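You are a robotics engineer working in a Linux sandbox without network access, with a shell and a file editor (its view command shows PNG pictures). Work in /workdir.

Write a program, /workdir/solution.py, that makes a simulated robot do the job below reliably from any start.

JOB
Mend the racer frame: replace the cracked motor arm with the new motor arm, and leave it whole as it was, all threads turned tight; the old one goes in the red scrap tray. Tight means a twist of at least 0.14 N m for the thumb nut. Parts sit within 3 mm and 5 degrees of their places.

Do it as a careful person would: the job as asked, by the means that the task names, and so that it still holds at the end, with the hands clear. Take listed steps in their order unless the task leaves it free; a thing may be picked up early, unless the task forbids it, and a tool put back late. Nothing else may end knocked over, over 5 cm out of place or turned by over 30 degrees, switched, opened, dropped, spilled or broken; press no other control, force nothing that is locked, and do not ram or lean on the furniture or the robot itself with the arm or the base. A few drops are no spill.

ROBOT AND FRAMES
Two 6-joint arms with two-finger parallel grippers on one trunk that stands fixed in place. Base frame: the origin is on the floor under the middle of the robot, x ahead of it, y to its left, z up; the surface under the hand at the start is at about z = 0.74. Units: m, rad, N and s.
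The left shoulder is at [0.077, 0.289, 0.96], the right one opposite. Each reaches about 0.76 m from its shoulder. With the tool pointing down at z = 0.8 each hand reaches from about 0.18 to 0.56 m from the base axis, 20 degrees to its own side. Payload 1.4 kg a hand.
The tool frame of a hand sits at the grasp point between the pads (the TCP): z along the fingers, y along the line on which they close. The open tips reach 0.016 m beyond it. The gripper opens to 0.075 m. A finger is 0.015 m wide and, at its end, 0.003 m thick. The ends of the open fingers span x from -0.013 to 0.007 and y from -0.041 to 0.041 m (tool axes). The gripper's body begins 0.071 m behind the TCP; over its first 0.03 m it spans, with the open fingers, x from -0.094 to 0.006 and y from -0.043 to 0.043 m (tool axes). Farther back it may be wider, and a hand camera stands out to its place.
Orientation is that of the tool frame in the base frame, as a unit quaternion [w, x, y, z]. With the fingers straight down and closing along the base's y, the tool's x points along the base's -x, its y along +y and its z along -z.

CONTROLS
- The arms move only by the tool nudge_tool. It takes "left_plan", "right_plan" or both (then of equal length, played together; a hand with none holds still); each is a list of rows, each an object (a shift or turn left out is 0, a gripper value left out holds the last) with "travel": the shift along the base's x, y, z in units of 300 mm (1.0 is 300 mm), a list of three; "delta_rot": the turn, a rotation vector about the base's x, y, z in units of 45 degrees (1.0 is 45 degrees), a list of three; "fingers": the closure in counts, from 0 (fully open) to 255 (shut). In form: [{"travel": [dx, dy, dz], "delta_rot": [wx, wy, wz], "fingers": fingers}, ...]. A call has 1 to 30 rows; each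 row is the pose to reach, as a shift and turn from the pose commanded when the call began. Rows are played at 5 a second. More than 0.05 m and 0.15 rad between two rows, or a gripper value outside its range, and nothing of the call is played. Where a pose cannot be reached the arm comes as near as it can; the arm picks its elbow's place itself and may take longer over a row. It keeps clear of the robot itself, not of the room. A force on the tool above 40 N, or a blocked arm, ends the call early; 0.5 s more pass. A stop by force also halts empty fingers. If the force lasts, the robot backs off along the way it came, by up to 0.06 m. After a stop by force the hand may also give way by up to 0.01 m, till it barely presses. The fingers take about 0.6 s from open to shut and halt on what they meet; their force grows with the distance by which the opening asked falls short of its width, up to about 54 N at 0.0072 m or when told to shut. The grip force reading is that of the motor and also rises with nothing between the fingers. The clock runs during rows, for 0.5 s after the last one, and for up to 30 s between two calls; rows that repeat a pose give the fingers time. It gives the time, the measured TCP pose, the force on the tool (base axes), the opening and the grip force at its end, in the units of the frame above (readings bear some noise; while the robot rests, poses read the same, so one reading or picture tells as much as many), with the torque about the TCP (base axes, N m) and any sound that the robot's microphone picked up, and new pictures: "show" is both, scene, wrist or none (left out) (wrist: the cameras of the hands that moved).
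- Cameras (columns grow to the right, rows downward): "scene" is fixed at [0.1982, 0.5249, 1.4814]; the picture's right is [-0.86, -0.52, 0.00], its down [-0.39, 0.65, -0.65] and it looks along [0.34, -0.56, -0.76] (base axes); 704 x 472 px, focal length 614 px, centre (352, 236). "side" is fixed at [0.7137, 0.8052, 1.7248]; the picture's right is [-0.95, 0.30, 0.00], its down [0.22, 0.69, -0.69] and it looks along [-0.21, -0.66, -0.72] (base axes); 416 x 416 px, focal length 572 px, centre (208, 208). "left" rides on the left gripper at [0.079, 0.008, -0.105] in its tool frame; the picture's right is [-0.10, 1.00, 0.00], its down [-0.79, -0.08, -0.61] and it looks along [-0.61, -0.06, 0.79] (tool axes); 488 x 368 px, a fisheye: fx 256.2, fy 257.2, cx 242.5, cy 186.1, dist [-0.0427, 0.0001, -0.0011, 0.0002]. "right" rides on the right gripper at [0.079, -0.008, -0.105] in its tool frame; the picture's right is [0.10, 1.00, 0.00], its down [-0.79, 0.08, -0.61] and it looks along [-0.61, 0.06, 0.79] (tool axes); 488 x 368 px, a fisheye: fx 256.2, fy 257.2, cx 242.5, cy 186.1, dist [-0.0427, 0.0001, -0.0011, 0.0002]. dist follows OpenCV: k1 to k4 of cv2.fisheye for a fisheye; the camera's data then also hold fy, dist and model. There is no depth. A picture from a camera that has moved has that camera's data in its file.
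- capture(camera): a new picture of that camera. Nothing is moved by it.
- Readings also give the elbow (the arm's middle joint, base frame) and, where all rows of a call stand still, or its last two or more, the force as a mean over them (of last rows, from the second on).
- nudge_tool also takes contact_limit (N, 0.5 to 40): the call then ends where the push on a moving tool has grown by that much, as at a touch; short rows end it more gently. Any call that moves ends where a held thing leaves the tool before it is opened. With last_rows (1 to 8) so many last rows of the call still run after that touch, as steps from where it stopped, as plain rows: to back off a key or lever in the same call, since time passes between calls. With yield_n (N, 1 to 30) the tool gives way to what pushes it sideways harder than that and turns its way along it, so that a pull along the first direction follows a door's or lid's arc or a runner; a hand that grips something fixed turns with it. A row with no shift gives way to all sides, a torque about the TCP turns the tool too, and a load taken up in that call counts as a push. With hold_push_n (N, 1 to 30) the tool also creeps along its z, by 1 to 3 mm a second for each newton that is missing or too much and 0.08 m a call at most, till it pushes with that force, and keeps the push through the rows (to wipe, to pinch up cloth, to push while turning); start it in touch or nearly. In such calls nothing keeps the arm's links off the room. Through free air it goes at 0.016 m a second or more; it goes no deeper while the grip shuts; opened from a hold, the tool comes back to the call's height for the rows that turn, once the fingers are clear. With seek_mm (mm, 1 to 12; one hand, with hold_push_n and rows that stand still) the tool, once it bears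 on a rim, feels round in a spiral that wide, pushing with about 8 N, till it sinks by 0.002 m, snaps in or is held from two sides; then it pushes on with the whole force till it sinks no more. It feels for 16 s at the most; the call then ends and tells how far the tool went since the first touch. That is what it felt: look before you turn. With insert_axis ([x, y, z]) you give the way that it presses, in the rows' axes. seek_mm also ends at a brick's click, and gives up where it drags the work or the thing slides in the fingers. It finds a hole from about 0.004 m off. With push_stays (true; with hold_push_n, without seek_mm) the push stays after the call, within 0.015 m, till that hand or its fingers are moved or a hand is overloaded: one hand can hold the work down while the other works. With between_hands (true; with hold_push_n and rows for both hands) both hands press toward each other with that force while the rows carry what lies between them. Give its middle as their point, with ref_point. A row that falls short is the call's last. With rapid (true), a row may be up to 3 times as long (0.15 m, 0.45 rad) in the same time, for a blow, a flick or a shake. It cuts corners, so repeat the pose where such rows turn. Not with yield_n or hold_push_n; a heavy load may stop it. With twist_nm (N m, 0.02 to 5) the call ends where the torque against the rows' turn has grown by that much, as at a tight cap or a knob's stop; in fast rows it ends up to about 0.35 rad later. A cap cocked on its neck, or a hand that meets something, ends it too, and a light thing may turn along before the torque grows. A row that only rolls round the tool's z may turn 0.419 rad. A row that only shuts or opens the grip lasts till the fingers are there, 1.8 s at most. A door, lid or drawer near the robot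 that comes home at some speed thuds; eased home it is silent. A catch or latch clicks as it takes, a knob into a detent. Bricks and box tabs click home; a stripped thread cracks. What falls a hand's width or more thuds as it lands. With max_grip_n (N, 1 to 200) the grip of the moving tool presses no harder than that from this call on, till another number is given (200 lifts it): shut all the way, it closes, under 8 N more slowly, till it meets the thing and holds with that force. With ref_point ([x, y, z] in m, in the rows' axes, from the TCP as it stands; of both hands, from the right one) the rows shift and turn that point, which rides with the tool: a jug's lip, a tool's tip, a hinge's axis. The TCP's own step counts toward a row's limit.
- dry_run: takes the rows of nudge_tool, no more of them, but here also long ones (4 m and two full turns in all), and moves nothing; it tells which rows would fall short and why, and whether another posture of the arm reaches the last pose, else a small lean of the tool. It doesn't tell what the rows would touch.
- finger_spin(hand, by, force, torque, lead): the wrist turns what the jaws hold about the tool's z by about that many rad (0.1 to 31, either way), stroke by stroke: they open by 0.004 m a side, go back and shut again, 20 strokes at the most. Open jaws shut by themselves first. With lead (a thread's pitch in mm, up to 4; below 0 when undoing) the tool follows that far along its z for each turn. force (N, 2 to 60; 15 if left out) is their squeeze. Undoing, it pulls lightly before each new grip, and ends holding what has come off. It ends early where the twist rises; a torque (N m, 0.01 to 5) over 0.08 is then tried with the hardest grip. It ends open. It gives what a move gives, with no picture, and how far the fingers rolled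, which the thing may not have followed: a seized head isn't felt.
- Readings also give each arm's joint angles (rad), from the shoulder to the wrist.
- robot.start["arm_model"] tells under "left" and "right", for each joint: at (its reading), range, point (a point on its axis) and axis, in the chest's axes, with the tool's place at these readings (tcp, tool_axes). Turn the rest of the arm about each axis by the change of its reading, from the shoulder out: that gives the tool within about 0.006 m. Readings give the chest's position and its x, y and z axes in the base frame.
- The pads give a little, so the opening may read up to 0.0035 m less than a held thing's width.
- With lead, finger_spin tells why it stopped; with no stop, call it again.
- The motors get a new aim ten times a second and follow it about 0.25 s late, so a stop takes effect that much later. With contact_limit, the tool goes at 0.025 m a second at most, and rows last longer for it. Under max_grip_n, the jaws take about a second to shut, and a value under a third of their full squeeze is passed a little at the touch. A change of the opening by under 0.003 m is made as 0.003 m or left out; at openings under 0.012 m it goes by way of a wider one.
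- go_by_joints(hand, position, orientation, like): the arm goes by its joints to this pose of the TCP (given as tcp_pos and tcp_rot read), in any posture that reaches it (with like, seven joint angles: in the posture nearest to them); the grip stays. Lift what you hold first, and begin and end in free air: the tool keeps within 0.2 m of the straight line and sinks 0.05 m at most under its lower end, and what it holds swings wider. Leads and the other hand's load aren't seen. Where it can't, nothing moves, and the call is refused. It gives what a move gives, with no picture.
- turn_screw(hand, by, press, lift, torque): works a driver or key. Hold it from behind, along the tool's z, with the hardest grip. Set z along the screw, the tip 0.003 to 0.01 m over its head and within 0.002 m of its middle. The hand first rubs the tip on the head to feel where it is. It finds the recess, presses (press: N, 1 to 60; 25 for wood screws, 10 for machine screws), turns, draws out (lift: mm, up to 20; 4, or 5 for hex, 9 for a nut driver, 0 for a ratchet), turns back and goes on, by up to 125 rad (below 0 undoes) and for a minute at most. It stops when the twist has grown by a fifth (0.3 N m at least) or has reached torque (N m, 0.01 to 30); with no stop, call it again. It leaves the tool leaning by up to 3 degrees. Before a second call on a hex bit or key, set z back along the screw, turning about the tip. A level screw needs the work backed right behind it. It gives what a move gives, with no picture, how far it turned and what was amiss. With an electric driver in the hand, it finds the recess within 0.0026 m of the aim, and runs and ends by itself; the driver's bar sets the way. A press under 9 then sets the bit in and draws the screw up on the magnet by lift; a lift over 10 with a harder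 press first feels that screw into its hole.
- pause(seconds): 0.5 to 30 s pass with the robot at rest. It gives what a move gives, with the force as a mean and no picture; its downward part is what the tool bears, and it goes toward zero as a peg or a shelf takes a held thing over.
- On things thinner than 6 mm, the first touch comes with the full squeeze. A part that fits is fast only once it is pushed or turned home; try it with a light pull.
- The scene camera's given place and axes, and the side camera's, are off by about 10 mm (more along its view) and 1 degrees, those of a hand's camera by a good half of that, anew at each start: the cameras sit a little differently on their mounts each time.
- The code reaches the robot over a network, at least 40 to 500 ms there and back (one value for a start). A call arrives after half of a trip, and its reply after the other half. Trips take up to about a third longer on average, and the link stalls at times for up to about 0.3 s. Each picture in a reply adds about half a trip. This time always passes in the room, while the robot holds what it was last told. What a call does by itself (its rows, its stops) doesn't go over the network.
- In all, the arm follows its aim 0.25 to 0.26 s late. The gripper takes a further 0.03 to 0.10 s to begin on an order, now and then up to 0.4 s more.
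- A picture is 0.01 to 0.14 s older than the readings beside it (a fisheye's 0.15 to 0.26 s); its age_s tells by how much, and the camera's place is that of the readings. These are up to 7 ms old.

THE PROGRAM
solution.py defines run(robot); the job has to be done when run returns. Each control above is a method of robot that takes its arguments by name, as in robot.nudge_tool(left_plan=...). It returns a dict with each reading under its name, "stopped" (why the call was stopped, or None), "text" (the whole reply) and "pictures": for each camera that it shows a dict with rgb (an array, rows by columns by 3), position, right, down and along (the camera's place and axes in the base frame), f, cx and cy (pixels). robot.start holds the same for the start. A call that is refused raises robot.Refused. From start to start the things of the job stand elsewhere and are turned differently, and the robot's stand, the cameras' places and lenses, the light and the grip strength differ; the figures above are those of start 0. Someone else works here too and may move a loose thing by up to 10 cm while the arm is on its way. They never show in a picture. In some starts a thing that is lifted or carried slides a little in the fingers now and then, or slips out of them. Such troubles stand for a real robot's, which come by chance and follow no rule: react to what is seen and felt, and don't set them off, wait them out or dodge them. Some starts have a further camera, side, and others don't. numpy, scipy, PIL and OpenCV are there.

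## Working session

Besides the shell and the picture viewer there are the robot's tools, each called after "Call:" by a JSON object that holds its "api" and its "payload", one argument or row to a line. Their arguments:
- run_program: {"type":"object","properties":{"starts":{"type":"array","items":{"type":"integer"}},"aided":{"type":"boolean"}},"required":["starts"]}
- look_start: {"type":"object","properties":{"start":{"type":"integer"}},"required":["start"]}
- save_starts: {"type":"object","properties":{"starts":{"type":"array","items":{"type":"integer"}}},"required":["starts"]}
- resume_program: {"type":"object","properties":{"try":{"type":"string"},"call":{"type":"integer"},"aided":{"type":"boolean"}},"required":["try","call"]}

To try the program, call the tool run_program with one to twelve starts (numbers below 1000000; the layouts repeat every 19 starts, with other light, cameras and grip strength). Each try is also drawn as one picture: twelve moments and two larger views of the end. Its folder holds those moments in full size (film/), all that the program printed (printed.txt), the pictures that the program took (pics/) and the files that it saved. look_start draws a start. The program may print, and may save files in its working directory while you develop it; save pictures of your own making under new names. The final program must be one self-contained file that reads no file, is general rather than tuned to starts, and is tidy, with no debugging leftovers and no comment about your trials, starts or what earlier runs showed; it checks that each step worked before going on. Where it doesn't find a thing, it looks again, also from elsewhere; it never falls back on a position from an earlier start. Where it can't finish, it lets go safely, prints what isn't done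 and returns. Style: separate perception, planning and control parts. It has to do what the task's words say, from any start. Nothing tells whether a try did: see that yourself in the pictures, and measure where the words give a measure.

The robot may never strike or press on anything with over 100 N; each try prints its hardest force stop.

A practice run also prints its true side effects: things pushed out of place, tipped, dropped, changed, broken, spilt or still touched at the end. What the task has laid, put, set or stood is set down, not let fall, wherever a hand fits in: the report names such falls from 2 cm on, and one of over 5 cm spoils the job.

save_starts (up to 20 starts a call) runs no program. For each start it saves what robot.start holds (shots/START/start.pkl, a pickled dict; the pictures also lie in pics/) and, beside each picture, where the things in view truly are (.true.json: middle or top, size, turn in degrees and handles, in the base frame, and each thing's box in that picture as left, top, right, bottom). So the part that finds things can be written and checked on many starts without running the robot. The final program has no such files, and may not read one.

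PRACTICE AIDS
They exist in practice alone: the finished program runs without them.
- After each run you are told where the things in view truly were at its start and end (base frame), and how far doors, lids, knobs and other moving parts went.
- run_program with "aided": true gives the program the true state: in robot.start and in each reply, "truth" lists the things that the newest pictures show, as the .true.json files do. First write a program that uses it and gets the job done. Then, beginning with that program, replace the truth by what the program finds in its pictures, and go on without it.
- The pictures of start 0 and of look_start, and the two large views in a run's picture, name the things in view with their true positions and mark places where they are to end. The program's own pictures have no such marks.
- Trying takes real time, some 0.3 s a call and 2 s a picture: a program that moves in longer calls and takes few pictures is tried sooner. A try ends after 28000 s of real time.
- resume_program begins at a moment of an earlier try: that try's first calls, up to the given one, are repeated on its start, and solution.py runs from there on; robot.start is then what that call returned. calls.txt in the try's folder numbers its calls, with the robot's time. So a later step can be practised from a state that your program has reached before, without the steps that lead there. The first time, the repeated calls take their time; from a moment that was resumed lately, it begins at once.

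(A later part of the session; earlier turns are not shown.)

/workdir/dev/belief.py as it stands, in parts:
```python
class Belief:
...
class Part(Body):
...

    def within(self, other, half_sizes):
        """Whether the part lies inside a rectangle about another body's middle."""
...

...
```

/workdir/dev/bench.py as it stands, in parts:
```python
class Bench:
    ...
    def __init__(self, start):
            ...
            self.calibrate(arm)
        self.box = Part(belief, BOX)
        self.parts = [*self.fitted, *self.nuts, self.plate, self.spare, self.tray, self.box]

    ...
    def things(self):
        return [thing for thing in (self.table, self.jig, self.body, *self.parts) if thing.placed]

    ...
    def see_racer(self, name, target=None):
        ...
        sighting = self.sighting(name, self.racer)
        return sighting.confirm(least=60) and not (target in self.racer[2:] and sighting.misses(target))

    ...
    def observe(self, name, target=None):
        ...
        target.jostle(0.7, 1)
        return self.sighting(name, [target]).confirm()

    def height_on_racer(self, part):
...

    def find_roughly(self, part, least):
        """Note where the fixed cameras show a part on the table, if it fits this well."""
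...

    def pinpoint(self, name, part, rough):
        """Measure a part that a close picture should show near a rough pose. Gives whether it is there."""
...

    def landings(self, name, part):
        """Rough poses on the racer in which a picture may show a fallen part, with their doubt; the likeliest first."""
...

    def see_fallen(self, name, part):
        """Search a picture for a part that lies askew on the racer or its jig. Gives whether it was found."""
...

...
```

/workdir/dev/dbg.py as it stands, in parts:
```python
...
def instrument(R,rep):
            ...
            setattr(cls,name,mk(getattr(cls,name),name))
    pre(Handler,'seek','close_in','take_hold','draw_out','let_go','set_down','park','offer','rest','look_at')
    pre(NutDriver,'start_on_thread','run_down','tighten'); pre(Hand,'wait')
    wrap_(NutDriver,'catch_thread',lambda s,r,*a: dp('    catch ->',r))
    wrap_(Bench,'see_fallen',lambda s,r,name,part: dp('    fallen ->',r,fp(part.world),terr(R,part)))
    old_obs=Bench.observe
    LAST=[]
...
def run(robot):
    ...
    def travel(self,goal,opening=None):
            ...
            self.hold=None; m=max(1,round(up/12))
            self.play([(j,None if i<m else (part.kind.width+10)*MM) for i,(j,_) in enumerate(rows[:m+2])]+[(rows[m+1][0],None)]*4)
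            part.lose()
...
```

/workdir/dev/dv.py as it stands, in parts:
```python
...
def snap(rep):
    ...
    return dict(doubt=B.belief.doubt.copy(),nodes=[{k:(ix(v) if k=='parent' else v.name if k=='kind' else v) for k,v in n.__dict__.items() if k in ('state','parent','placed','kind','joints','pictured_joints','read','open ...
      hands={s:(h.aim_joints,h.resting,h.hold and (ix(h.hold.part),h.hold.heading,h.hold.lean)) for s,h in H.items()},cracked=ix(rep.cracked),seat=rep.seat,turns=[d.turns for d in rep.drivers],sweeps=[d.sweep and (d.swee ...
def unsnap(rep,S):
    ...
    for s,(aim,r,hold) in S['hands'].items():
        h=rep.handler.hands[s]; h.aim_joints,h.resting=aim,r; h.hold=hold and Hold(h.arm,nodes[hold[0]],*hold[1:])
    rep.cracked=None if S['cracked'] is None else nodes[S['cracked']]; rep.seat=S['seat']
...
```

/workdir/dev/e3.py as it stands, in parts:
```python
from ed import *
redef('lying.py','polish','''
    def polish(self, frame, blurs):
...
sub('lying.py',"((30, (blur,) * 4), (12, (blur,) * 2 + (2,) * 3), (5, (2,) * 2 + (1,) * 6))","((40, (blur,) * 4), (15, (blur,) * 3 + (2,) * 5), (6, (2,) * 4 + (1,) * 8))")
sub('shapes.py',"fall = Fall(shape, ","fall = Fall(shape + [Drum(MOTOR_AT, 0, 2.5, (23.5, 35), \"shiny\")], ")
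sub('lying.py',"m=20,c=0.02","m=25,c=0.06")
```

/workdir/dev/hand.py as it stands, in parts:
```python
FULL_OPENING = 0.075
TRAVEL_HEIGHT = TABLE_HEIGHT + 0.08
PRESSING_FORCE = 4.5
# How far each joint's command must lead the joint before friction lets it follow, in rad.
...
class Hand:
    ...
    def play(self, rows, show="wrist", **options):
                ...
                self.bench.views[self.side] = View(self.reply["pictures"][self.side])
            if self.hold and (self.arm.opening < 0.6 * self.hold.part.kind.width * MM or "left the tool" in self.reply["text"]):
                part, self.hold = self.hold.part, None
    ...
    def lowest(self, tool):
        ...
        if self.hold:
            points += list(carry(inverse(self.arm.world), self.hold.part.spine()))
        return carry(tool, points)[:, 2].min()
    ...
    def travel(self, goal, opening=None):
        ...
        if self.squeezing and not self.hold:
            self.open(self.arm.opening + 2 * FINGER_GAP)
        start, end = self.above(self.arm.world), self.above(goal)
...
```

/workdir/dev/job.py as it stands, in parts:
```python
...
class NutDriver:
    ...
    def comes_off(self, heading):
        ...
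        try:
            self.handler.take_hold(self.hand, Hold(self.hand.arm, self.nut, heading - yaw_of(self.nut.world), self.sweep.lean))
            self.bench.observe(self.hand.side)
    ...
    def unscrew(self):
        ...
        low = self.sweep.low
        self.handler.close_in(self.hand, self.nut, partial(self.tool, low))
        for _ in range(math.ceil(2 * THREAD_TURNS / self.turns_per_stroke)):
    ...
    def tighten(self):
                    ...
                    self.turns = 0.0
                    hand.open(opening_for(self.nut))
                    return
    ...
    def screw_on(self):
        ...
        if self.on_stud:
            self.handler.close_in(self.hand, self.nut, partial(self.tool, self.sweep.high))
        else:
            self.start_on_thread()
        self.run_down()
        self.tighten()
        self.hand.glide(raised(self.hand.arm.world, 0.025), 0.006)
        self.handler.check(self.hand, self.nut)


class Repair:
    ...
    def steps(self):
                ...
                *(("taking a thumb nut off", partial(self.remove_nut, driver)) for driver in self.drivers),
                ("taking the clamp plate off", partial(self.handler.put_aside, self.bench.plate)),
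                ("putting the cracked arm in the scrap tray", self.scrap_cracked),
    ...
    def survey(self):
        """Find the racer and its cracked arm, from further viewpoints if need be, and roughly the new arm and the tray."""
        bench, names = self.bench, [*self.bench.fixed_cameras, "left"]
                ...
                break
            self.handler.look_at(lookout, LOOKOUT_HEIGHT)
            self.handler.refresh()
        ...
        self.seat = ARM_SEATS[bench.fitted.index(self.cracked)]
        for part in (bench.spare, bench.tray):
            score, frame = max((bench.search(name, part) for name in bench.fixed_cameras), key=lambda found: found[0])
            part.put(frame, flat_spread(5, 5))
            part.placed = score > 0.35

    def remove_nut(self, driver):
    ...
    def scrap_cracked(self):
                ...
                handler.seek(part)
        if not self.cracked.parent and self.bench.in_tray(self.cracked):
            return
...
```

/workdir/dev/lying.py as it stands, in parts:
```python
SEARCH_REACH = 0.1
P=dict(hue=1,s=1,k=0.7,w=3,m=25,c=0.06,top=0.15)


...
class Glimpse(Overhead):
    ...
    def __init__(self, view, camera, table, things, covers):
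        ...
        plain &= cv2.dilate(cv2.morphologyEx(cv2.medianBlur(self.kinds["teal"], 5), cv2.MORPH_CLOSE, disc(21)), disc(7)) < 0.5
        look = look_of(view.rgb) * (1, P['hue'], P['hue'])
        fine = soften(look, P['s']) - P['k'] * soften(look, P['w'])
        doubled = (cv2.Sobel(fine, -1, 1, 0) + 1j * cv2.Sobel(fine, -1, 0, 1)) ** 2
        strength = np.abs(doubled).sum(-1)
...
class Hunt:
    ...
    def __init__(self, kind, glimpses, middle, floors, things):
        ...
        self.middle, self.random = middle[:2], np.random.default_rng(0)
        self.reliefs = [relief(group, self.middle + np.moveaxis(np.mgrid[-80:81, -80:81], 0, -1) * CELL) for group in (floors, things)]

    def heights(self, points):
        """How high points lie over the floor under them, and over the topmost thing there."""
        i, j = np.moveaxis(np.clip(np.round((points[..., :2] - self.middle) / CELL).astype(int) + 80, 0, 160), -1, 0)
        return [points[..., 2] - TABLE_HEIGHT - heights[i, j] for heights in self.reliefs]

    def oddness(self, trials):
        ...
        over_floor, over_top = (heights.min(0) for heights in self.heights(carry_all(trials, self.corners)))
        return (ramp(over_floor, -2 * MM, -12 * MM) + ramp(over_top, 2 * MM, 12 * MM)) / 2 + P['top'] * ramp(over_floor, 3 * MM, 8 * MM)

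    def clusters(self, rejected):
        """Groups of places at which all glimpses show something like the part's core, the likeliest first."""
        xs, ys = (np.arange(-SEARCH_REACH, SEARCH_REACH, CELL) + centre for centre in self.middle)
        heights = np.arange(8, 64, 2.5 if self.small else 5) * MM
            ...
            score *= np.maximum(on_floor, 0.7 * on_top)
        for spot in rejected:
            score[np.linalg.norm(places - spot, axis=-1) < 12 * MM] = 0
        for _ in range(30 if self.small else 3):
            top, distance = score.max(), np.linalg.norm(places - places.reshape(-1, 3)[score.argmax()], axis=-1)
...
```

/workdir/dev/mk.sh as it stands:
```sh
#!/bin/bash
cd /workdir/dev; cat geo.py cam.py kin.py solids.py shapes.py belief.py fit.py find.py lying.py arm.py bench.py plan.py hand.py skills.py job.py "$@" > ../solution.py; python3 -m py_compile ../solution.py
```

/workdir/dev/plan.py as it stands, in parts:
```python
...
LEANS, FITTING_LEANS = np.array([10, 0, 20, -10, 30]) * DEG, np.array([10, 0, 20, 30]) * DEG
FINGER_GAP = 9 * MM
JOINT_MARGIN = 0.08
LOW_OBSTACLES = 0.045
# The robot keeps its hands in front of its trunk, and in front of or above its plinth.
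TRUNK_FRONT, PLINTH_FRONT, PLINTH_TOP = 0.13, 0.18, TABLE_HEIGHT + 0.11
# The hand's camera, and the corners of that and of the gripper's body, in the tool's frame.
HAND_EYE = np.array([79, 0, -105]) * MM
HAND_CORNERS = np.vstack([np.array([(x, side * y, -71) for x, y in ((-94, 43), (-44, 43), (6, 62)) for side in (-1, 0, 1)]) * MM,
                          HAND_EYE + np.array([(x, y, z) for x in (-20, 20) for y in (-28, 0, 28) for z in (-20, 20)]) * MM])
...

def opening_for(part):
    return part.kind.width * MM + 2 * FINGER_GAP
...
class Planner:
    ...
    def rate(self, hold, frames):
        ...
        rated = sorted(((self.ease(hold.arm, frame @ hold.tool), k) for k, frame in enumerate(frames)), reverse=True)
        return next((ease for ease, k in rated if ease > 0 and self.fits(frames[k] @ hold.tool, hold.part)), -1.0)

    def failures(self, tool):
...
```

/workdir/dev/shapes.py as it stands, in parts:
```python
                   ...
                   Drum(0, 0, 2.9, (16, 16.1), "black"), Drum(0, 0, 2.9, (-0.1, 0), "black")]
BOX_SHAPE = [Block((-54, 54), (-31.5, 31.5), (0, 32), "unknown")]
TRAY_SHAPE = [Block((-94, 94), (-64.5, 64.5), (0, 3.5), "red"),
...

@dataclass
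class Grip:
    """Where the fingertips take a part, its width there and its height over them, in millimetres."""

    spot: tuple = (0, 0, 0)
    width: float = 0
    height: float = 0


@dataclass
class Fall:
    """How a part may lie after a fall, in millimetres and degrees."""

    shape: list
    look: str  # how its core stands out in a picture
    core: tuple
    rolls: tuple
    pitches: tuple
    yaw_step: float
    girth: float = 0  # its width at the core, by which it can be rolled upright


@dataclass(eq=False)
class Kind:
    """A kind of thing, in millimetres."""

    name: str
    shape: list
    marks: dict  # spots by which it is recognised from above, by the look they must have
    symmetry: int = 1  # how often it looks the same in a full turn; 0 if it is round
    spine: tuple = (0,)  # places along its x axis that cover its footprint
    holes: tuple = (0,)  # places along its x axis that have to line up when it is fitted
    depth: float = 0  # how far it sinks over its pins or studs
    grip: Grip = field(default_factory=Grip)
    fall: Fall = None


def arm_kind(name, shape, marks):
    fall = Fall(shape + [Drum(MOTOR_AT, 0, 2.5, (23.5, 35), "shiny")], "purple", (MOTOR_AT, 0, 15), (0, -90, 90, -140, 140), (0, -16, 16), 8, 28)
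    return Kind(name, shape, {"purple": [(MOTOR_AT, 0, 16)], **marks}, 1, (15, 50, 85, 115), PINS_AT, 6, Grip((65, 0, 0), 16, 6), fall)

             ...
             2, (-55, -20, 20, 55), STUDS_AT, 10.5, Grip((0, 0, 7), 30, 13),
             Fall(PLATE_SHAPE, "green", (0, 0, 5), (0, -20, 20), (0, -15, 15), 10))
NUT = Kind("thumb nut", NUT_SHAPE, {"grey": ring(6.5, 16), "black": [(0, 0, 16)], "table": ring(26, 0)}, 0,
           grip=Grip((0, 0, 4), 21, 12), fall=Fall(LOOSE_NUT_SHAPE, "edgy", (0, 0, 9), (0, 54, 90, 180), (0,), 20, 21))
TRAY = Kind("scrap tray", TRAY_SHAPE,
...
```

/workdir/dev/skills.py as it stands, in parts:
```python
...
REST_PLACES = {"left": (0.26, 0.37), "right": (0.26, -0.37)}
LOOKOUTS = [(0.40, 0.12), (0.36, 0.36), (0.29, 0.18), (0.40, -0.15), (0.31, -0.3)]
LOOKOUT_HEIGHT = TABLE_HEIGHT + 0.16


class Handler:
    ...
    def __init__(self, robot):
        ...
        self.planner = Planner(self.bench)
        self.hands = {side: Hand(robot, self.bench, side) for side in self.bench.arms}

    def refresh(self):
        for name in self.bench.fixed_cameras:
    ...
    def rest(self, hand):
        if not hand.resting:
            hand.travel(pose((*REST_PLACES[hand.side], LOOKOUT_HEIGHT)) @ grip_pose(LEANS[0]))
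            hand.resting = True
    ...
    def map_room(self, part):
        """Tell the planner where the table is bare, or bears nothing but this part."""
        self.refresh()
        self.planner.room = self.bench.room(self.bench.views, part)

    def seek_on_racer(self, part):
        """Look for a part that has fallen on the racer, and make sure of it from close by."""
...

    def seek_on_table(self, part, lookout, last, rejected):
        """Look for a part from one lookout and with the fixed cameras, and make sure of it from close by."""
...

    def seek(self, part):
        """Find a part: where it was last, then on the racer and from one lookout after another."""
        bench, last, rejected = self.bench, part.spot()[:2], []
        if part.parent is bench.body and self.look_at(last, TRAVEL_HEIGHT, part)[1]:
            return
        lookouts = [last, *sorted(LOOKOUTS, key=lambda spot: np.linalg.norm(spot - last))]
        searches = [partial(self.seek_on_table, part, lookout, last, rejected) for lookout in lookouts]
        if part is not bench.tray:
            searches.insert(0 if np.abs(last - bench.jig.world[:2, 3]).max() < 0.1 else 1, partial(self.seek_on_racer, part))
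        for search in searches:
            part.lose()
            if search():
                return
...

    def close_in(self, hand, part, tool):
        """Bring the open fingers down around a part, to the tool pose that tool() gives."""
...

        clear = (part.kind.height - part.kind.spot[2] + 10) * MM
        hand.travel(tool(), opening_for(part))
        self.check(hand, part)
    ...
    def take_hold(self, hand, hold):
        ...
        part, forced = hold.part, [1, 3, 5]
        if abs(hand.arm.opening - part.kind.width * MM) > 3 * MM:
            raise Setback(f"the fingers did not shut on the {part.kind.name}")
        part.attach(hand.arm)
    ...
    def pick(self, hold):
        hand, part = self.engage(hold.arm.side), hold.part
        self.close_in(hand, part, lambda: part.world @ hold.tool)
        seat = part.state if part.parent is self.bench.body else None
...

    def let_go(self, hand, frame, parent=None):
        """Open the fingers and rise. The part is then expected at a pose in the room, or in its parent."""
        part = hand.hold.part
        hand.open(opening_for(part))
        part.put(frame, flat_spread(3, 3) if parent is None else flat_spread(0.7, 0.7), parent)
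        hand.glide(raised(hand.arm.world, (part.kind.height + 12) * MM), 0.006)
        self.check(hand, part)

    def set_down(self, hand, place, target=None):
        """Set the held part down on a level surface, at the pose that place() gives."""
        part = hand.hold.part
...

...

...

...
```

View /workdir/v/sa.png

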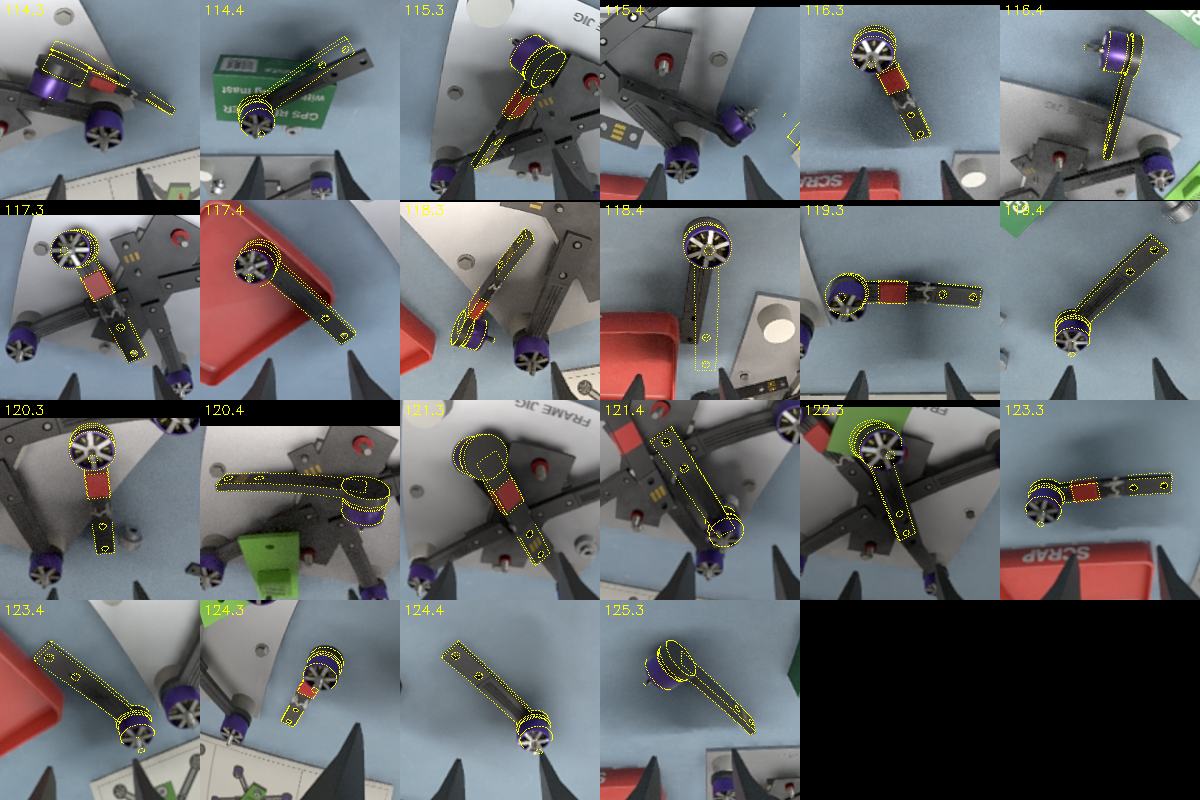

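```bash
cd /workdir/dev; python3 - <<'E'
import json,glob
seen=set()
for n in range(19):
    th=[t for f in glob.glob(f'/workdir/shots/{n}/pics/*.true.json') for t in json.load(open(f))['things']]
    L=[t for t in th if 'leaflet' in t['name']]; b=[t for t in th if t['name']=='racer body'][0]
    if L: seen.add(str(([round(a-c,3) for a,c in zip(L[0]['centre'],b['centre'])],L[0]['size'],L[0]['yaw'],L[0].get('tilt'),L[0].get('foot_top_z'))))
print(*seen,sep='\n')
E
cat > e4.py <<'E'
from ed import *
# ---- lying.py
s=open('lying.py').read()
s=s.replace("SEARCH_REACH = 0.1\nP=dict(hue=1,s=1,k=0.7,w=3,m=25,c=0.06,top=0.15)\n","RELIEF_CELLS = 80\n")
s=s.replace("""        look = look_of(view.rgb) * (1, P['hue'], P['hue'])
        fine = soften(look, P['s']) - P['k'] * soften(look, P['w'])
""","""        fine = soften(look_of(view.rgb), 1) - 0.7 * soften(look_of(view.rgb), 3)
""").replace("P['m']","25").replace("P['c']","0.06").replace("P['top']","0.15")
s=s.replace("middle + np.moveaxis(np.mgrid[-80:81, -80:81], 0, -1) * CELL) for group","middle + cells * CELL) for group").replace("        self.reliefs = [","        cells = np.moveaxis(np.indices([2 * RELIEF_CELLS + 1] * 2), 0, -1) - RELIEF_CELLS\n        self.reliefs = [")
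s=s.replace("""        i, j = np.moveaxis(np.clip(np.round((points[..., :2] - self.middle) / CELL).astype(int) + 80, 0, 160), -1, 0)
""","""        cells = np.clip(np.round((points[..., :2] - self.middle) / CELL).astype(int), -RELIEF_CELLS, RELIEF_CELLS)
        i, j = np.moveaxis(cells + RELIEF_CELLS, -1, 0)
""")
s=s.replace("def clusters(self, rejected)","def clusters(self, reach)").replace("-SEARCH_REACH, SEARCH_REACH","-reach, reach")
s=s.replace("""        for spot in rejected:
            score[np.linalg.norm(places - spot, axis=-1) < 12 * MM] = 0
""","")
open('lying.py','w').write(s)
redef('lying.py','find','''
    def distinct(self, found, count, angle):
        """The best few of some scored poses, leaving out those that lie near a better one and are turned like it."""
        kept = []
        for score, frame in sorted(found, key=lambda pair: -pair[0]):
            if len(kept) < count and not any(np.linalg.norm(carry(frame, self.core) - carry(other, self.core)) < 12 * MM
                                             and self.turned(frame, other) < angle for _, other in kept):
                kept.append((score, frame))
        return kept

    def turned(self, frame, other):
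        between = inverse(other) @ frame
        return np.linalg.norm(turn_of(between[:3, :3])) if self.kind.symmetry else tilt_of(between)

    def find(self, reach):
        """The likeliest places of the part within a reach of the middle: how well it fits at each, and its pose."""
        blur, found = 2 if self.small else 4, []
        for places in self.clusters(reach):
            shifts = np.array([pose(place) for place in places])
            found += [self.best_of(pose(places.mean(0)) @ posture, shifts @ posture, blur) for posture in self.postures()]
        for count, blurs in ((40, (blur,) * 4), (15, (blur,) * 3 + (2,) * 5), (7, (2,) * 4 + (1,) * 8)):
            found = [self.polish(frame, blurs) for _, frame in self.distinct(found, count, 6 * DEG)]
        return self.distinct(found, 3, math.inf)
''')
# ---- shapes
sub('shapes.py','BOX_SHAPE = [','''# The room behind the jig in which the leaflet stands.
LEAFLET_SHAPE = [Solid(np.array([(x, y, z) for x, z in ((114, 0), (310, 270), (400, 0)) for y in (-215, 215)]) * MM, "unknown")]
BOX_SHAPE = [''')
sub('shapes.py','''    height: float = 0


@dataclass
class Fall''','''    height: float = 0
    gap: float = 9  # on each side between it and the open fingers

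    @property
    def opening(self):
        return (self.width + 2 * self.gap) * MM


@dataclass
class Fall''')
sub('shapes.py','''    girth: float = 0  # its width at the core, by which it can be rolled upright
''','''    sure: float  # the fit to its pictures that leaves no doubt
    girth: float = 0  # its width at the core, by which it can be rolled upright
''')
sub('shapes.py',"(0, -16, 16), 8, 28)","(0, -16, 16), 8, 0.5, 28)"); sub('shapes.py',"(0, -15, 15), 10))","(0, -15, 15), 10, 0.5))"); sub('shapes.py',"(0,), 20, 21))","(0,), 20, 0.3, 21))")
# ---- belief
sub('belief.py','''    def within(self, other''','''    def corners(self):
        return np.vstack([solid.corners for solid in self.kind.fall.shape])

    @property
    def askew(self):
        return tilt_of(self.world) > 4 * DEG

    @property
    def toppled(self):
        return tilt_of(self.world) > 32 * DEG and self.kind.fall.girth > 0

    def within(self, other''')
# ---- bench
sub('bench.py',"        self.box = Part(belief, BOX)\n","        self.box, self.leaflet = Part(belief, BOX), Body(belief, LEAFLET_SHAPE)\n")
sub('bench.py',"(self.table, self.jig, self.body, *self.parts)","(self.table, self.jig, self.body, self.leaflet, *self.parts)")
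sub('bench.py',"        return self.sighting(name, [target]).confirm()\n","        return self.sighting(name, [target]).confirm() or target.askew\n")
sub('bench.py',"and not (target in self.racer[2:] and sighting.misses(target))","and not (target in self.racer[2:] and sighting.misses(target) and not target.askew)")
for n in ('pinpoint','landings','see_fallen'): redef('bench.py',n,'')
redef('bench.py','search','''
    def search(self, name, part):
        """Search a picture for a part that stands on the table. Gives how well it fits, and a rough pose."""
        taken = [other.spot()[:2] for other in self.fitted if other.placed and part is self.spare]

        def allowed(spots, yaw):
            spots = spots + carry(flat_pose(0, 0, 0, yaw), np.array(part.kind.grip.spot) * MM)[:2]
            return np.all([np.linalg.norm(spots - spot, axis=-1) > 15 * MM for spot in taken], axis=0)

        yaws = yaw_of(part.world) + np.arange(-180, 180, 5 * part.kind.symmetry) / part.kind.symmetry * DEG
        return self.overhead(name).locate(part.kind.marks, WORK_AREA, yaws, allowed)
''')
redef('bench.py','find_roughly','''
    def find_roughly(self, part, names, least):
        """Note where some pictures show a part on the table, if it fits this well. Gives whether it does."""
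        score, frame = max((self.search(name, part) for name in names), key=lambda found: found[0])
        if score > least:
            part.put(frame, flat_spread(5, 5))
        return score > least

    def glimpse(self, name):
        return Glimpse(self.views[name], self.cameras[name].world, self.tables[name], self.things, self.covers(name))

    def hunt(self, part, glimpses, middle, reach):
        floors = [thing for thing in (self.table, self.jig, self.tray) if thing.placed]
        return Hunt(part.kind, glimpses, middle, floors, self.things).find(reach)

    def adopt(self, name, part, frame):
        """Take a found pose as a part's; or that pose set level on the floor under it, if a picture bears that out."""
        core, memory = np.array(part.kind.fall.core) * MM, self.belief.remember()
        part.put(flat_pose(*carry(frame, core)[:2], TABLE_HEIGHT, yaw_of(frame)) @ pose((-core[0], 0, 0)), flat_spread(3, 3))
        part.state = raised(part.state, TRAY_FLOOR * self.in_tray(part) + JIG_FLOOR * part.within(self.jig, JIG_OUTSIDE))
        if tilt_of(frame) < 40 * DEG and abs(offsets(frame, part.state, [core])[1]) < 7 * MM:
            sighting = self.sighting(name, [part])
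            if sighting.confirm() and (sighting.share > 0.75 or tilt_of(frame) < 5 * DEG):
                return
        self.belief.recall(memory)
        part.put(frame, spread(0, 0))
        part.loosen(spread(1.5, 4 if part.kind is NUT else (4, 2, 1)), pose(core))
        if not part.toppled and carry(frame, core)[2] > TABLE_HEIGHT + 0.025 and part.within(self.jig, 1.3 * JIG_OUTSIDE):
            part.attach(self.body)
''')
# ---- plan
sub('plan.py',"FINGER_GAP = 9 * MM\n","ROLLING_LEANS = np.array([-35, -25, -12, 0, 15, 30, 40]) * DEG\n")
sub('plan.py',"HAND_CORNERS = np","SIGHT_LINE = np.array([-0.29, 0, 0.957])\nHAND_CORNERS = np")
sub('plan.py',"# The hand's camera, and the corners of that and of the gripper's body, in the tool's frame.","# The hand's camera, its clear line of sight, and the corners of it and of the gripper's body, in the tool's frame.")
s=open('plan.py').read(); i=s.index('def opening_for'); j=s.index('@dataclass\nclass Sweep')
s=s[:i]+'''@dataclass
class Hold:
    """How an arm takes a part: the level frame at the fingertips, given in the part's frame, and the fingers' lean."""

    arm: Arm
    part: Part
    frame: np.ndarray
    lean: float
    grip: Grip

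    @classmethod
    def upright(cls, arm, part, heading, lean):
        return cls(arm, part, flat_pose(*np.array(part.kind.grip.spot) * MM, heading), lean, part.kind.grip)

    @property
    def heading(self):
        return yaw_of(self.frame)

    @property
    def tool(self):
        return self.frame @ grip_pose(self.lean)

    @property
    def rolling(self):
        return self.grip is not self.part.kind.grip

    def lies(self):
        """Poses in which the hand, heading along x, can bring the part down on a level surface; the most upright first."""
        if not self.rolling:
            return [flat_pose(0, 0, 0, -self.heading)]
        frames = sorted((grip_pose(lean) @ inverse(self.tool) for lean in ROLLING_LEANS), key=tilt_of)
        return [raised(frame, -min(0, carry(frame, self.part.corners())[:, 2].min())) for frame in frames]

    def low_points(self, frame):
        """Points of the hand and of its camera's line of sight that come close to the table, with the part at a pose."""
        sight = np.linspace(self.frame[:3, 3], carry(self.tool, HAND_EYE), 8)[3:]
        points = carry(frame, np.vstack([carry(self.tool, HAND_CORNERS), sight]))
        return points[points[:, 2] < TABLE_HEIGHT + LOW_OBSTACLES]


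def rolling_holds(arm, part):
    """Holds across the core of a toppled part, such that a change of the fingers' lean rolls it toward upright."""
    fall, world = part.kind.fall, part.world
    core = carry(world, np.array(fall.core) * MM + (0, 0, 2 * MM * (part.kind is NUT)))
    room = core[2] - carry(world, part.corners())[:, 2].min() - 3 * MM
    if part.kind.symmetry:
        axes = [world[:3, 0]]
    elif tilt_of(world) < 155 * DEG:
        axes = [unit(np.cross((0, 0, 1), world[:3, 2]))]
    else:
        axes = circle(0, 0, 0, 1, 12)[0][:6]
    for axis, sign, lean in itertools.product(axes, (-1, 1), ROLLING_LEANS):
        ahead = unit(np.cross(sign * axis, (0, 0, 1)))
        level = pose(core, np.column_stack([ahead, sign * axis, np.cross(ahead, sign * axis)]))
        yield Hold(arm, part, inverse(world) @ level @ pose((0, 0, -min(room, 7 * MM))), lean, Grip(fall.core, fall.girth, 25, 6))


'''+s[j:]
open('plan.py','w').write(s)
redef('plan.py','fits','''
    def fits(self, tool, opening, part=None, frame=None):
        """Whether the open hand stays clear of all things, one of which may be taken to be at another pose."""
        rings = np.array([finger_rings(opening, side, 0) for side in (-1, 1)])
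        fingers = np.vstack([(rings[:, :-1] + share * np.diff(rings, axis=1)).reshape(-1, 3) for share in (0, 0.25, 0.5, 0.75)])
        points = carry(tool, np.vstack([fingers, HAND_CORNERS]))
        for thing in self.bench.things:
            if thing is not self.bench.table:
                local = carry(inverse(frame if thing is part else thing.world), points)
                if any((local @ solid.planes[:, :3].T + solid.planes[:, 3]).max(1).min() < -1 * MM for solid in thing.shape):
                    return False
        return points[len(fingers):, 2].min() > TABLE_HEIGHT + 10 * MM
''')
sub('plan.py',"""        return next((ease for ease, k in rated if ease > 0 and self.fits(frames[k] @ hold.tool, hold.part)), -1.0)""",
"""        return next((ease for ease, k in rated
                     if ease > 0 and self.fits(frames[k] @ hold.tool, hold.grip.opening, hold.part, frames[k])), -1.0)""")
redef('plan.py','hold','''
    def best(self, holds, frame, goals, drawback):
        """The best of some holds for a part at a pose that also serves at one of the goals, or None."""
        best, best_worth = None, -math.inf
        for hold in holds:
            ease = self.rate(hold, [frame])
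            if ease > 0 and len(goals):
                ease = min(ease, self.rate(hold, goals))
            crowded, failures = (self.clearance(hold.low_points(frame)) < 0.012).sum(), self.failures(frame @ hold.tool)
            worth = min(ease, 0.25) - 0.1 * crowded - 0.3 * failures - drawback(hold)
            if ease > 0 and worth > best_worth and not (len(goals) and failures > 1):
                best, best_worth = hold, worth
        return best

    def hold(self, part, arms, frame, goals=(), leans=LEANS):
        """A hold for an upright part at a pose that also serves at one of the goals, by the first arm that has one."""
        headings = (0, math.pi) if part.kind.symmetry else np.arange(-180, 180, 20) * DEG
        if part.kind is ARM and len(goals):
            headings = [math.pi]  # its holes then lie ahead of the fingers, where the camera shows them well

        def drawback(hold):
            return 0.2 * abs(hold.lean - LEANS[0]) + 0.02 * abs(wrap(yaw_of(frame) + hold.heading))

        holds = ([Hold.upright(arm, part, heading, lean) for lean in leans for heading in headings] for arm in arms)
        return next(filter(None, (self.best(options, frame, goals, drawback) for options in holds)), None)

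    def any_hold(self, part):
        """A hold by which a part can be moved to a better place, and brought nearer to upright if it has toppled."""
        arms = self.bench.arms.values()
        if not part.toppled:
            return self.hold(part, arms, part.world) or self.hold(part, arms, part.world, leans=ROLLING_LEANS)
        holds = [hold for arm in arms for hold in rolling_holds(arm, part)]
        return self.best(holds, part.world, (), lambda hold: max(tilt_of(hold.lies()[0]), 12 * DEG) + 0.2 * abs(hold.lean))
''')
redef('plan.py','viewpoint','''
    def viewpoint(self, arm, spot, distance, swing, lean):
        """A tool pose from which the hand's camera sees a spot from a distance, turned and leaning about as asked."""
        x, y = spot[:2] - arm.chain.points[0, :2]
        options = sorted(itertools.product(np.arange(-90, 91, 15), np.arange(-30, 46, 15)),
                         key=lambda option: math.hypot(option[0] - swing, 2 * (option[1] - lean)))
        tools = [flat_pose(*spot, math.atan2(y, x) + swing * DEG) @ pose(rotation=grip_pose(lean * DEG)[:3, :3])
                 @ pose(-HAND_EYE - distance * SIGHT_LINE) for swing, lean in options]
        tools = [raised(tool, max(0, TRAVEL_HEIGHT - carry(tool, (0, 0, 0.016))[2])) for tool in tools]
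        return next((tool for tool in tools if self.ease(arm, tool, 0) > 0 and self.fits(tool, FULL_OPENING)), None)
''')
redef('plan.py','parking','''
    def bare_places(self, hold, lie):
        """Poses on bare table, not used before, for a held part that lies like this; those near the racer first."""
        spots = np.stack(np.meshgrid(*(np.arange(low, high, 4 * CELL) for low, high in WORK_AREA.T)), -1).reshape(-1, 2)
        spots = spots[np.linalg.norm(spots - hold.arm.chain.points[0, :2], axis=1) < 0.48]
        for used in self.used_places:
            spots = spots[np.linalg.norm(spots - used, axis=1) > 0.02]
        options = []
        for heading in np.arange(-90, 91, 30) * DEG:
            frame = flat_pose(0, 0, TABLE_HEIGHT, heading) @ lie
            spine, low = (spots[:, None] + points[:, :2]
                          for points in (carry(frame, hold.part.along(hold.part.kind.spine)), hold.low_points(frame)))
            free = self.clearance(spine).min(1) * (self.clearance(low) > 0.012).all(1)
            away = np.linalg.norm(spine.mean(1) - self.bench.jig.world[:2, 3], axis=1)
            costs = away - 4 * np.minimum(free, 0.055) + 0.03 * abs(heading)
            options += [(cost, *spot, heading) for cost, spot in zip(costs[free > 0.036], spots[free > 0.036])]
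        return (flat_pose(x, y, TABLE_HEIGHT, heading) @ lie for _, x, y, heading in sorted(options))

    def parking(self, hold, acceptable):
        """A pose at which a held part can be set down, or None."""
        for lie in hold.lies():
            for frame in self.bare_places(hold, lie):
                if self.rate(hold, [frame]) > 0.12 and (hold.rolling or acceptable(frame)):
                    self.used_places.append(frame[:2, 3])
                    return frame
        return None
''')
sub('plan.py',"JOINT_MARGIN = 0.08\n","JOINT_MARGIN = 0.08\nFULL_OPENING = 0.075\nTRAVEL_HEIGHT = TABLE_HEIGHT + 0.08\n")
# ---- hand
sub('hand.py',"FULL_OPENING = 0.075\nTRAVEL_HEIGHT = TABLE_HEIGHT + 0.08\n","")
sub('hand.py',"self.hold.part.kind.width","self.hold.grip.width")
sub('hand.py',"carry(inverse(self.arm.world), self.hold.part.spine())","carry(self.hold.part.state, self.hold.part.corners())")
sub('hand.py',"self.arm.opening + 2 * FINGER_GAP","self.arm.opening + 15 * MM")
# ---- skills
sub('skills.py','''LOOKOUTS = [(0.40, 0.12), (0.36, 0.36), (0.29, 0.18), (0.40, -0.15), (0.31, -0.3)]
LOOKOUT_HEIGHT = TABLE_HEIGHT + 0.16
''','''REST_HEIGHT = TABLE_HEIGHT + 0.16
LOOKOUTS = [np.array([x, y, TABLE_HEIGHT]) for x in (0.4, 0.55, 0.25) for y in (0.15, 0.31, -0.01, 0.47, -0.17, -0.33)]
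CLOSE_VIEW, WIDE_VIEW = 0.2, 0.28
''')
sub('skills.py',"LOOKOUT_HEIGHT)) @","REST_HEIGHT)) @")
sub('skills.py',"for side in self.bench.arms}\n","for side in self.bench.arms}\n        self.empty_grabs = []\n")
redef('skills.py','look_at','''
    def look_at(self, spot, distance, target=None, swing=0, lean=0):
        """Point a hand's camera at a spot. Gives the hand, and whether the target shows where it is expected."""
        hand = self.holder() or self.engage("left" if spot[1] > -0.03 else "right")
        tool = self.planner.viewpoint(hand.arm, spot, distance, swing, lean)
        if tool is None:
            hand.wait()
        else:
            hand.travel(tool, None if hand.hold else FULL_OPENING)
        return hand, self.bench.observe(hand.side, target)
''')
sub('skills.py',"        self.refresh()\n        self.planner.room","        self.refresh()\n        self.bench.find_roughly(self.bench.box, self.bench.fixed_cameras, 0.6)\n        self.planner.room")
redef('skills.py','seek_on_racer','''
    def hunt(self, part, spot, distance, reach):
        """Look at a spot from three sides. Gives the likeliest poses of a part around it, each with its fit."""
        glimpses = [self.bench.glimpse(self.look_at(spot, distance, None, swing, lean)[0].side)
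                    for swing, lean in ((-55, 15), (55, 15), (0, -10))]
        return self.bench.hunt(part, glimpses, spot, reach)

    def finds(self, part, lookouts):
        """Poses that a part may have, with their fit: each seen from a lookout, and again from close by."""
        core, visited = np.array(part.kind.fall.core) * MM, []
        for lookout in lookouts:
            for rough, frame in self.hunt(part, lookout, WIDE_VIEW, 0.11):
                spot = carry(frame, core)
                if rough > 0.5 * part.kind.fall.sure and all(np.linalg.norm(spot - other) > 0.015 for other in visited):
                    visited.append(spot)
                    refuted = sum(np.linalg.norm(spot - grab) < 0.015 for grab in self.empty_grabs)
                    middle = carry(frame, part.along(part.kind.spine).mean(0) + core) / 2 + spot / 2
                    yield from ((score * 0.7 ** refuted, close) for score, close in self.hunt(part, spot, CLOSE_VIEW, 0.025)[:1])
''')
sub('skills.py',"                    middle = carry(frame, part.along(part.kind.spine).mean(0) + core) / 2 + spot / 2\n","")
redef('skills.py','seek_on_table','''
    def seek_fallen(self, part, lookouts):
        """Search for a part that may lie anywhere, and in any way. Gives whether it was found."""
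        best, frame = 0.6 * part.kind.fall.sure, None
        for score, found in self.finds(part, lookouts):
            if score > best:
                best, frame = score, found
            if best > part.kind.fall.sure:
                break
        if frame is not None:
            hand, _ = self.look_at(carry(frame, np.array(part.kind.grip.spot) * MM), CLOSE_VIEW, lean=10)
            self.bench.adopt(hand.side, part, frame)
        return part.placed

    def seek_tray(self, tray, lookouts):
        """Search for the tray with all cameras, and make sure of it from above. Gives whether it was found."""
        for lookout in lookouts:
            hand, _ = self.look_at(lookout, WIDE_VIEW)
            self.refresh()
            if self.bench.find_roughly(tray, [hand.side, *self.bench.fixed_cameras], 0.25):
                if self.look_at(tray.spot(), WIDE_VIEW, tray, lean=10)[1]:
                    return True
                tray.lose()
        return False
''')
redef('skills.py','seek','''
    def seek(self, part):
        """Find a part: where it was last, and then from one lookout after another."""
        last = part.spot()
        if part.parent is self.bench.body and not part.askew and self.look_at(last, CLOSE_VIEW, part, lean=10)[1]:
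            return
        last[2] = TABLE_HEIGHT + 0.01
        lookouts = sorted([last, *LOOKOUTS], key=lambda spot: np.linalg.norm(spot - last))
        part.lose()
        if not (self.seek_tray if part is self.bench.tray else self.seek_fallen)(part, lookouts):
            raise Setback(f"the {part.kind.name} is nowhere to be seen")
''')
sub('skills.py',"def close_in(self, hand, part, tool):","def close_in(self, hand, part, grip, tool):")
sub('skills.py',"(part.kind.height - part.kind.spot[2] + 10) * MM","(grip.height + 10) * MM")
sub('skills.py',"hand.travel(tool(), opening_for(part))","hand.travel(tool(), grip.opening)")
sub('skills.py',"""        if abs(hand.arm.opening - part.kind.width * MM) > 3 * MM:
""","""        if abs(hand.arm.opening - hold.grip.width * MM) > (5 if hold.rolling else 3) * MM:
            self.empty_grabs.append(carry(part.world, np.array(part.kind.fall.core) * MM))
""")
sub('skills.py',"self.close_in(hand, part, lambda:","self.close_in(hand, part, hold.grip, lambda:")
redef('skills.py','fetch','''
    def move_aside(self, part, acceptable=lambda frame: True):
        """Set a part down on a bare spot of the table, rolled toward upright if it has toppled."""
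        self.map_room(part)
        hold = self.planner.any_hold(part)
        if not hold:
            raise Setback(f"the {part.kind.name} cannot be reached")
        self.park(self.pick(hold), acceptable)

    def stand_up(self, part):
        """See to it that a part's place is known, and that it stands level."""
        for _ in range(6):
            if not part.placed or part.askew:
                self.seek(part)
            if not part.askew:
                return
            self.move_aside(part)
        raise Setback(f"the {part.kind.name} does not stand up")

    def fetch(self, part, goals=(), leans=LEANS, sides=("left", "right")):
        """Get a part into a hand so that it can be put at one of the goals, if need be by way of a better place."""
        if self.holder() and self.holder().hold.rolling:
            self.park(self.holder())
        if self.holder():
            return self.holder()
        arms = [self.bench.arms[side] for side in sides]
        for _ in range(3):
            self.stand_up(part)
            self.map_room(part)
            hold = self.planner.hold(part, arms, part.world, goals, leans)
            if hold:
                return self.pick(hold)
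            self.move_aside(part, lambda frame: self.planner.hold(part, arms, frame, goals, leans))
        raise Setback(f"the {part.kind.name} cannot be taken the right way")
''')
redef('skills.py','let_go','''
    def let_go(self, hand, frame, parent=None):
        """Open the fingers and rise. The part is then expected at a pose in the room or in its parent, unless it may roll."""
        part, grip, rolling = hand.hold.part, hand.hold.grip, hand.hold.rolling
        hand.open(grip.opening)
        part.put(frame, flat_spread(3, 3) if parent is None else flat_spread(0.7, 0.7), parent)
        if rolling:
            part.lose()
        hand.glide(raised(hand.arm.world, (grip.height + 16) * MM), 0.006)
        self.check(hand, None if rolling else part)
''')
sub('skills.py','''        surface = place()[2, 3]
        if part.spot()[2] - part.kind.spot[2] * MM > surface + 9 * MM:
            raise Setback(f"the {part.kind.name} does not come down")
        part.bear_on(self.bench.table, surface - TABLE_HEIGHT, np.array([part.kind.spot[0] * MM, 0, 0]), 1 * MM)
''','''        surface, foot = place()[2, 3], part.along(hand.hold.grip.spot[:1])
        if offsets(part.world, place(), foot)[1] > 9 * MM:
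            raise Setback(f"the {part.kind.name} does not come down")
        if hand.hold.rolling:
            return self.let_go(hand, part.world)
        part.bear_on(self.bench.table, surface - TABLE_HEIGHT, foot[0], 1 * MM)
''')
redef('skills.py','put_aside','''
    def put_aside(self, part):
        """See to it that a part stands on the bare table."""
        if self.holder():
            self.park(self.holder())
        self.stand_up(part)
        if part.world[2, 3] > TABLE_HEIGHT + 2 * MM:
            self.move_aside(part)
''')
# ---- job
sub('job.py',"Hold(self.hand.arm, self.nut,","Hold.upright(self.hand.arm, self.nut,")
sub('job.py',"self.handler.close_in(self.hand, self.nut, partial","self.handler.close_in(self.hand, self.nut, NUT.grip, partial",0)
sub('job.py',"opening_for(self.nut)","NUT.grip.opening")
sub('job.py','''partial(self.tool, self.sweep.high))
        else:
            self.start_on_thread()
''','''partial(self.tool, self.sweep.high))
            self.turns = self.height / THREAD_PITCH
            if self.turns > THREAD_TURNS - 1.5:
                self.hand.shut(GRIP_FORCE)
                self.comes_off(self.sweep.high)
        if not self.on_stud:
            self.start_on_thread()
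''')
sub('job.py',"self.handler.look_at(lookout, LOOKOUT_HEIGHT)","self.handler.look_at(lookout, WIDE_VIEW)")
sub('job.py','''        for part in (bench.spare, bench.tray):
            score, frame = max((bench.search(name, part) for name in bench.fixed_cameras), key=lambda found: found[0])
            part.put(frame, flat_spread(5, 5))
            part.placed = score > 0.35
''','''        bench.leaflet.put(flat_pose(*bench.jig.world[:3, 3]), spread(0, 0))
        for part in (bench.spare, bench.tray):
            part.state = bench.jig.world
            bench.find_roughly(part, bench.fixed_cameras, 0.35)
''')
sub('job.py',"if not self.cracked.parent and self.bench.in_tray(self.cracked):","if not self.cracked.parent and not self.cracked.askew and self.bench.in_tray(self.cracked):")
# ---- debug
sub('dv.py',"(ix(h.hold.part),h.hold.heading,h.hold.lean)","(ix(h.hold.part),h.hold.frame,h.hold.lean,h.hold.rolling and dict(h.hold.grip.__dict__))")
sub('dv.py',"h.hold=hold and Hold(h.arm,nodes[hold[0]],*hold[1:])","h.hold=hold and (Hold.upright(h.arm,nodes[hold[0]],*hold[1:]) if len(hold)==3 else Hold(h.arm,nodes[hold[0]],hold[1],hold[2],Grip(**hold[3]) if hold[3] else nodes[hold[0]].kind.grip))")
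sub('dbg.py',"    wrap_(Bench,'see_fallen',lambda s,r,name,part: dp('    fallen ->',r,fp(part.world),terr(R,part)))\n","""    wrap_(Bench,'adopt',lambda s,r,name,part,fr: dp('    adopt',fp(part.world),'parent' if part.parent else '',terr(R,part)))
    wrap_(Handler,'hunt',lambda s,r,part,spot,d,reach: dp('[%d]   hunt'%R.n,(spot/MM).round()[:2],d,' '.join('%.2f %s t%.0f;'%(a,(carry(f,np.array(part.kind.fall.core)*MM)/MM-(0,0,740)).round().astype(int),tilt_of(f)/DEG) for a,f in r)))
    wrap_(Planner,'any_hold',lambda s,r,part: dp('    any_hold',r and (r.arm.side,round(yaw_of(part.world@r.frame)/DEG),round(r.lean/DEG),round(tilt_of(r.lies()[0])/DEG))))
""")
sub('dbg.py',"(part.kind.width+10)","(part.kind.grip.width+10)")
sub('dbg.py',",'rest','look_at')",",'rest')")
E
python3 e4.py; grep -n "kind.spot\|kind.width\|kind.height\|opening_for\|FINGER_GAP" geo.py cam.py shapes.py belief.py fit.py find.py lying.py bench.py plan.py hand.py skills.py job.py; cat t22.py | head -30
```

```text
([0.214, -0.009, 0.11], [0.42, 0.193, 0.265], -89.0, 0, [0.74, 1.005])
exec(open('/workdir/dev/all.py').read())
for n in range(19):
    st,b,a,tr=shot(n); t0=time.time(); rep=Repair(Fake(st)); rep.survey(); B=rep.bench; P=rep.handler.planner; t1=time.time(); L=B.arms['left']
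    s='%d jig %s new %s/%s'%(n,fp(B.jig.world)[[0,1]].round(),fp(B.spare.world)[[0,1,3]].round().astype(int) if B.spare.placed else None,a['yaw'])
    sh=lambda r: r and (r.arm.side[0],round(r.heading/DEG),round(r.lean/DEG))
    def room(p): P.room=B.room(B.views,p)
    T=lambda f:True
    for nut,seat in zip(B.nuts,NUT_SEATS):
        w=P.sweep(L,B.body.world@seat); room(nut); f=P.parking(Hold(L,nut,0,w.lean),T); nut.put(f,spread(0,0)); s+=' n%s'%fp(f)[[0,1,3]].round().astype(int)
        room(nut); s+='%s'%(sh(P.hold(nut,[L],f,leans=[w.lean]))[1:],)
    h=P.hold(B.plate,B.arms.values(),B.plate.world); s+=' plate %s'%(sh(h),)
    room(B.plate); f=P.parking(h,T); B.plate.put(f,spread(0,0)); s+=' %s'%fp(f)[[0,1,3]].round().astype(int)
    places = [flat_pose(0, 0, TRAY_FLOOR, yaw * DEG) @ flat_pose(-70 * MM, 0, 0) for yaw in (0, 180, 15, -15, 195, 165)]
    if B.tray.placed: s+=' crk %s'%(sh(P.hold(rep.cracked,[B.arms['right']],rep.cracked.world,[B.tray.world@p for p in places])),)
    rep.cracked.placed=False; goals=[B.body.world@rep.seat]; room(B.spare)
    h=P.hold(B.spare,B.arms.values(),B.spare.world,goals,FITTING_LEANS); s+=' new %s'%(sh(h),)
    if not h:
        h=P.hold(B.spare,B.arms.values(),B.spare.world); s+=' via %s'%(sh(h),)
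        f=P.parking(h,lambda fr:P.hold(B.spare,B.arms.values(),fr,goals,FITTING_LEANS)); s+=' %s %s'%(None if f is None else fp(f)[[0,1,3]].round().astype(int),f is not None and sh(P.hold(B.spare,B.arms.values(),f,goals,FITTING_LEANS)))
    print(s,'%.1f %.1f'%(t1-t0,time.time()-t1),flush=True)
```

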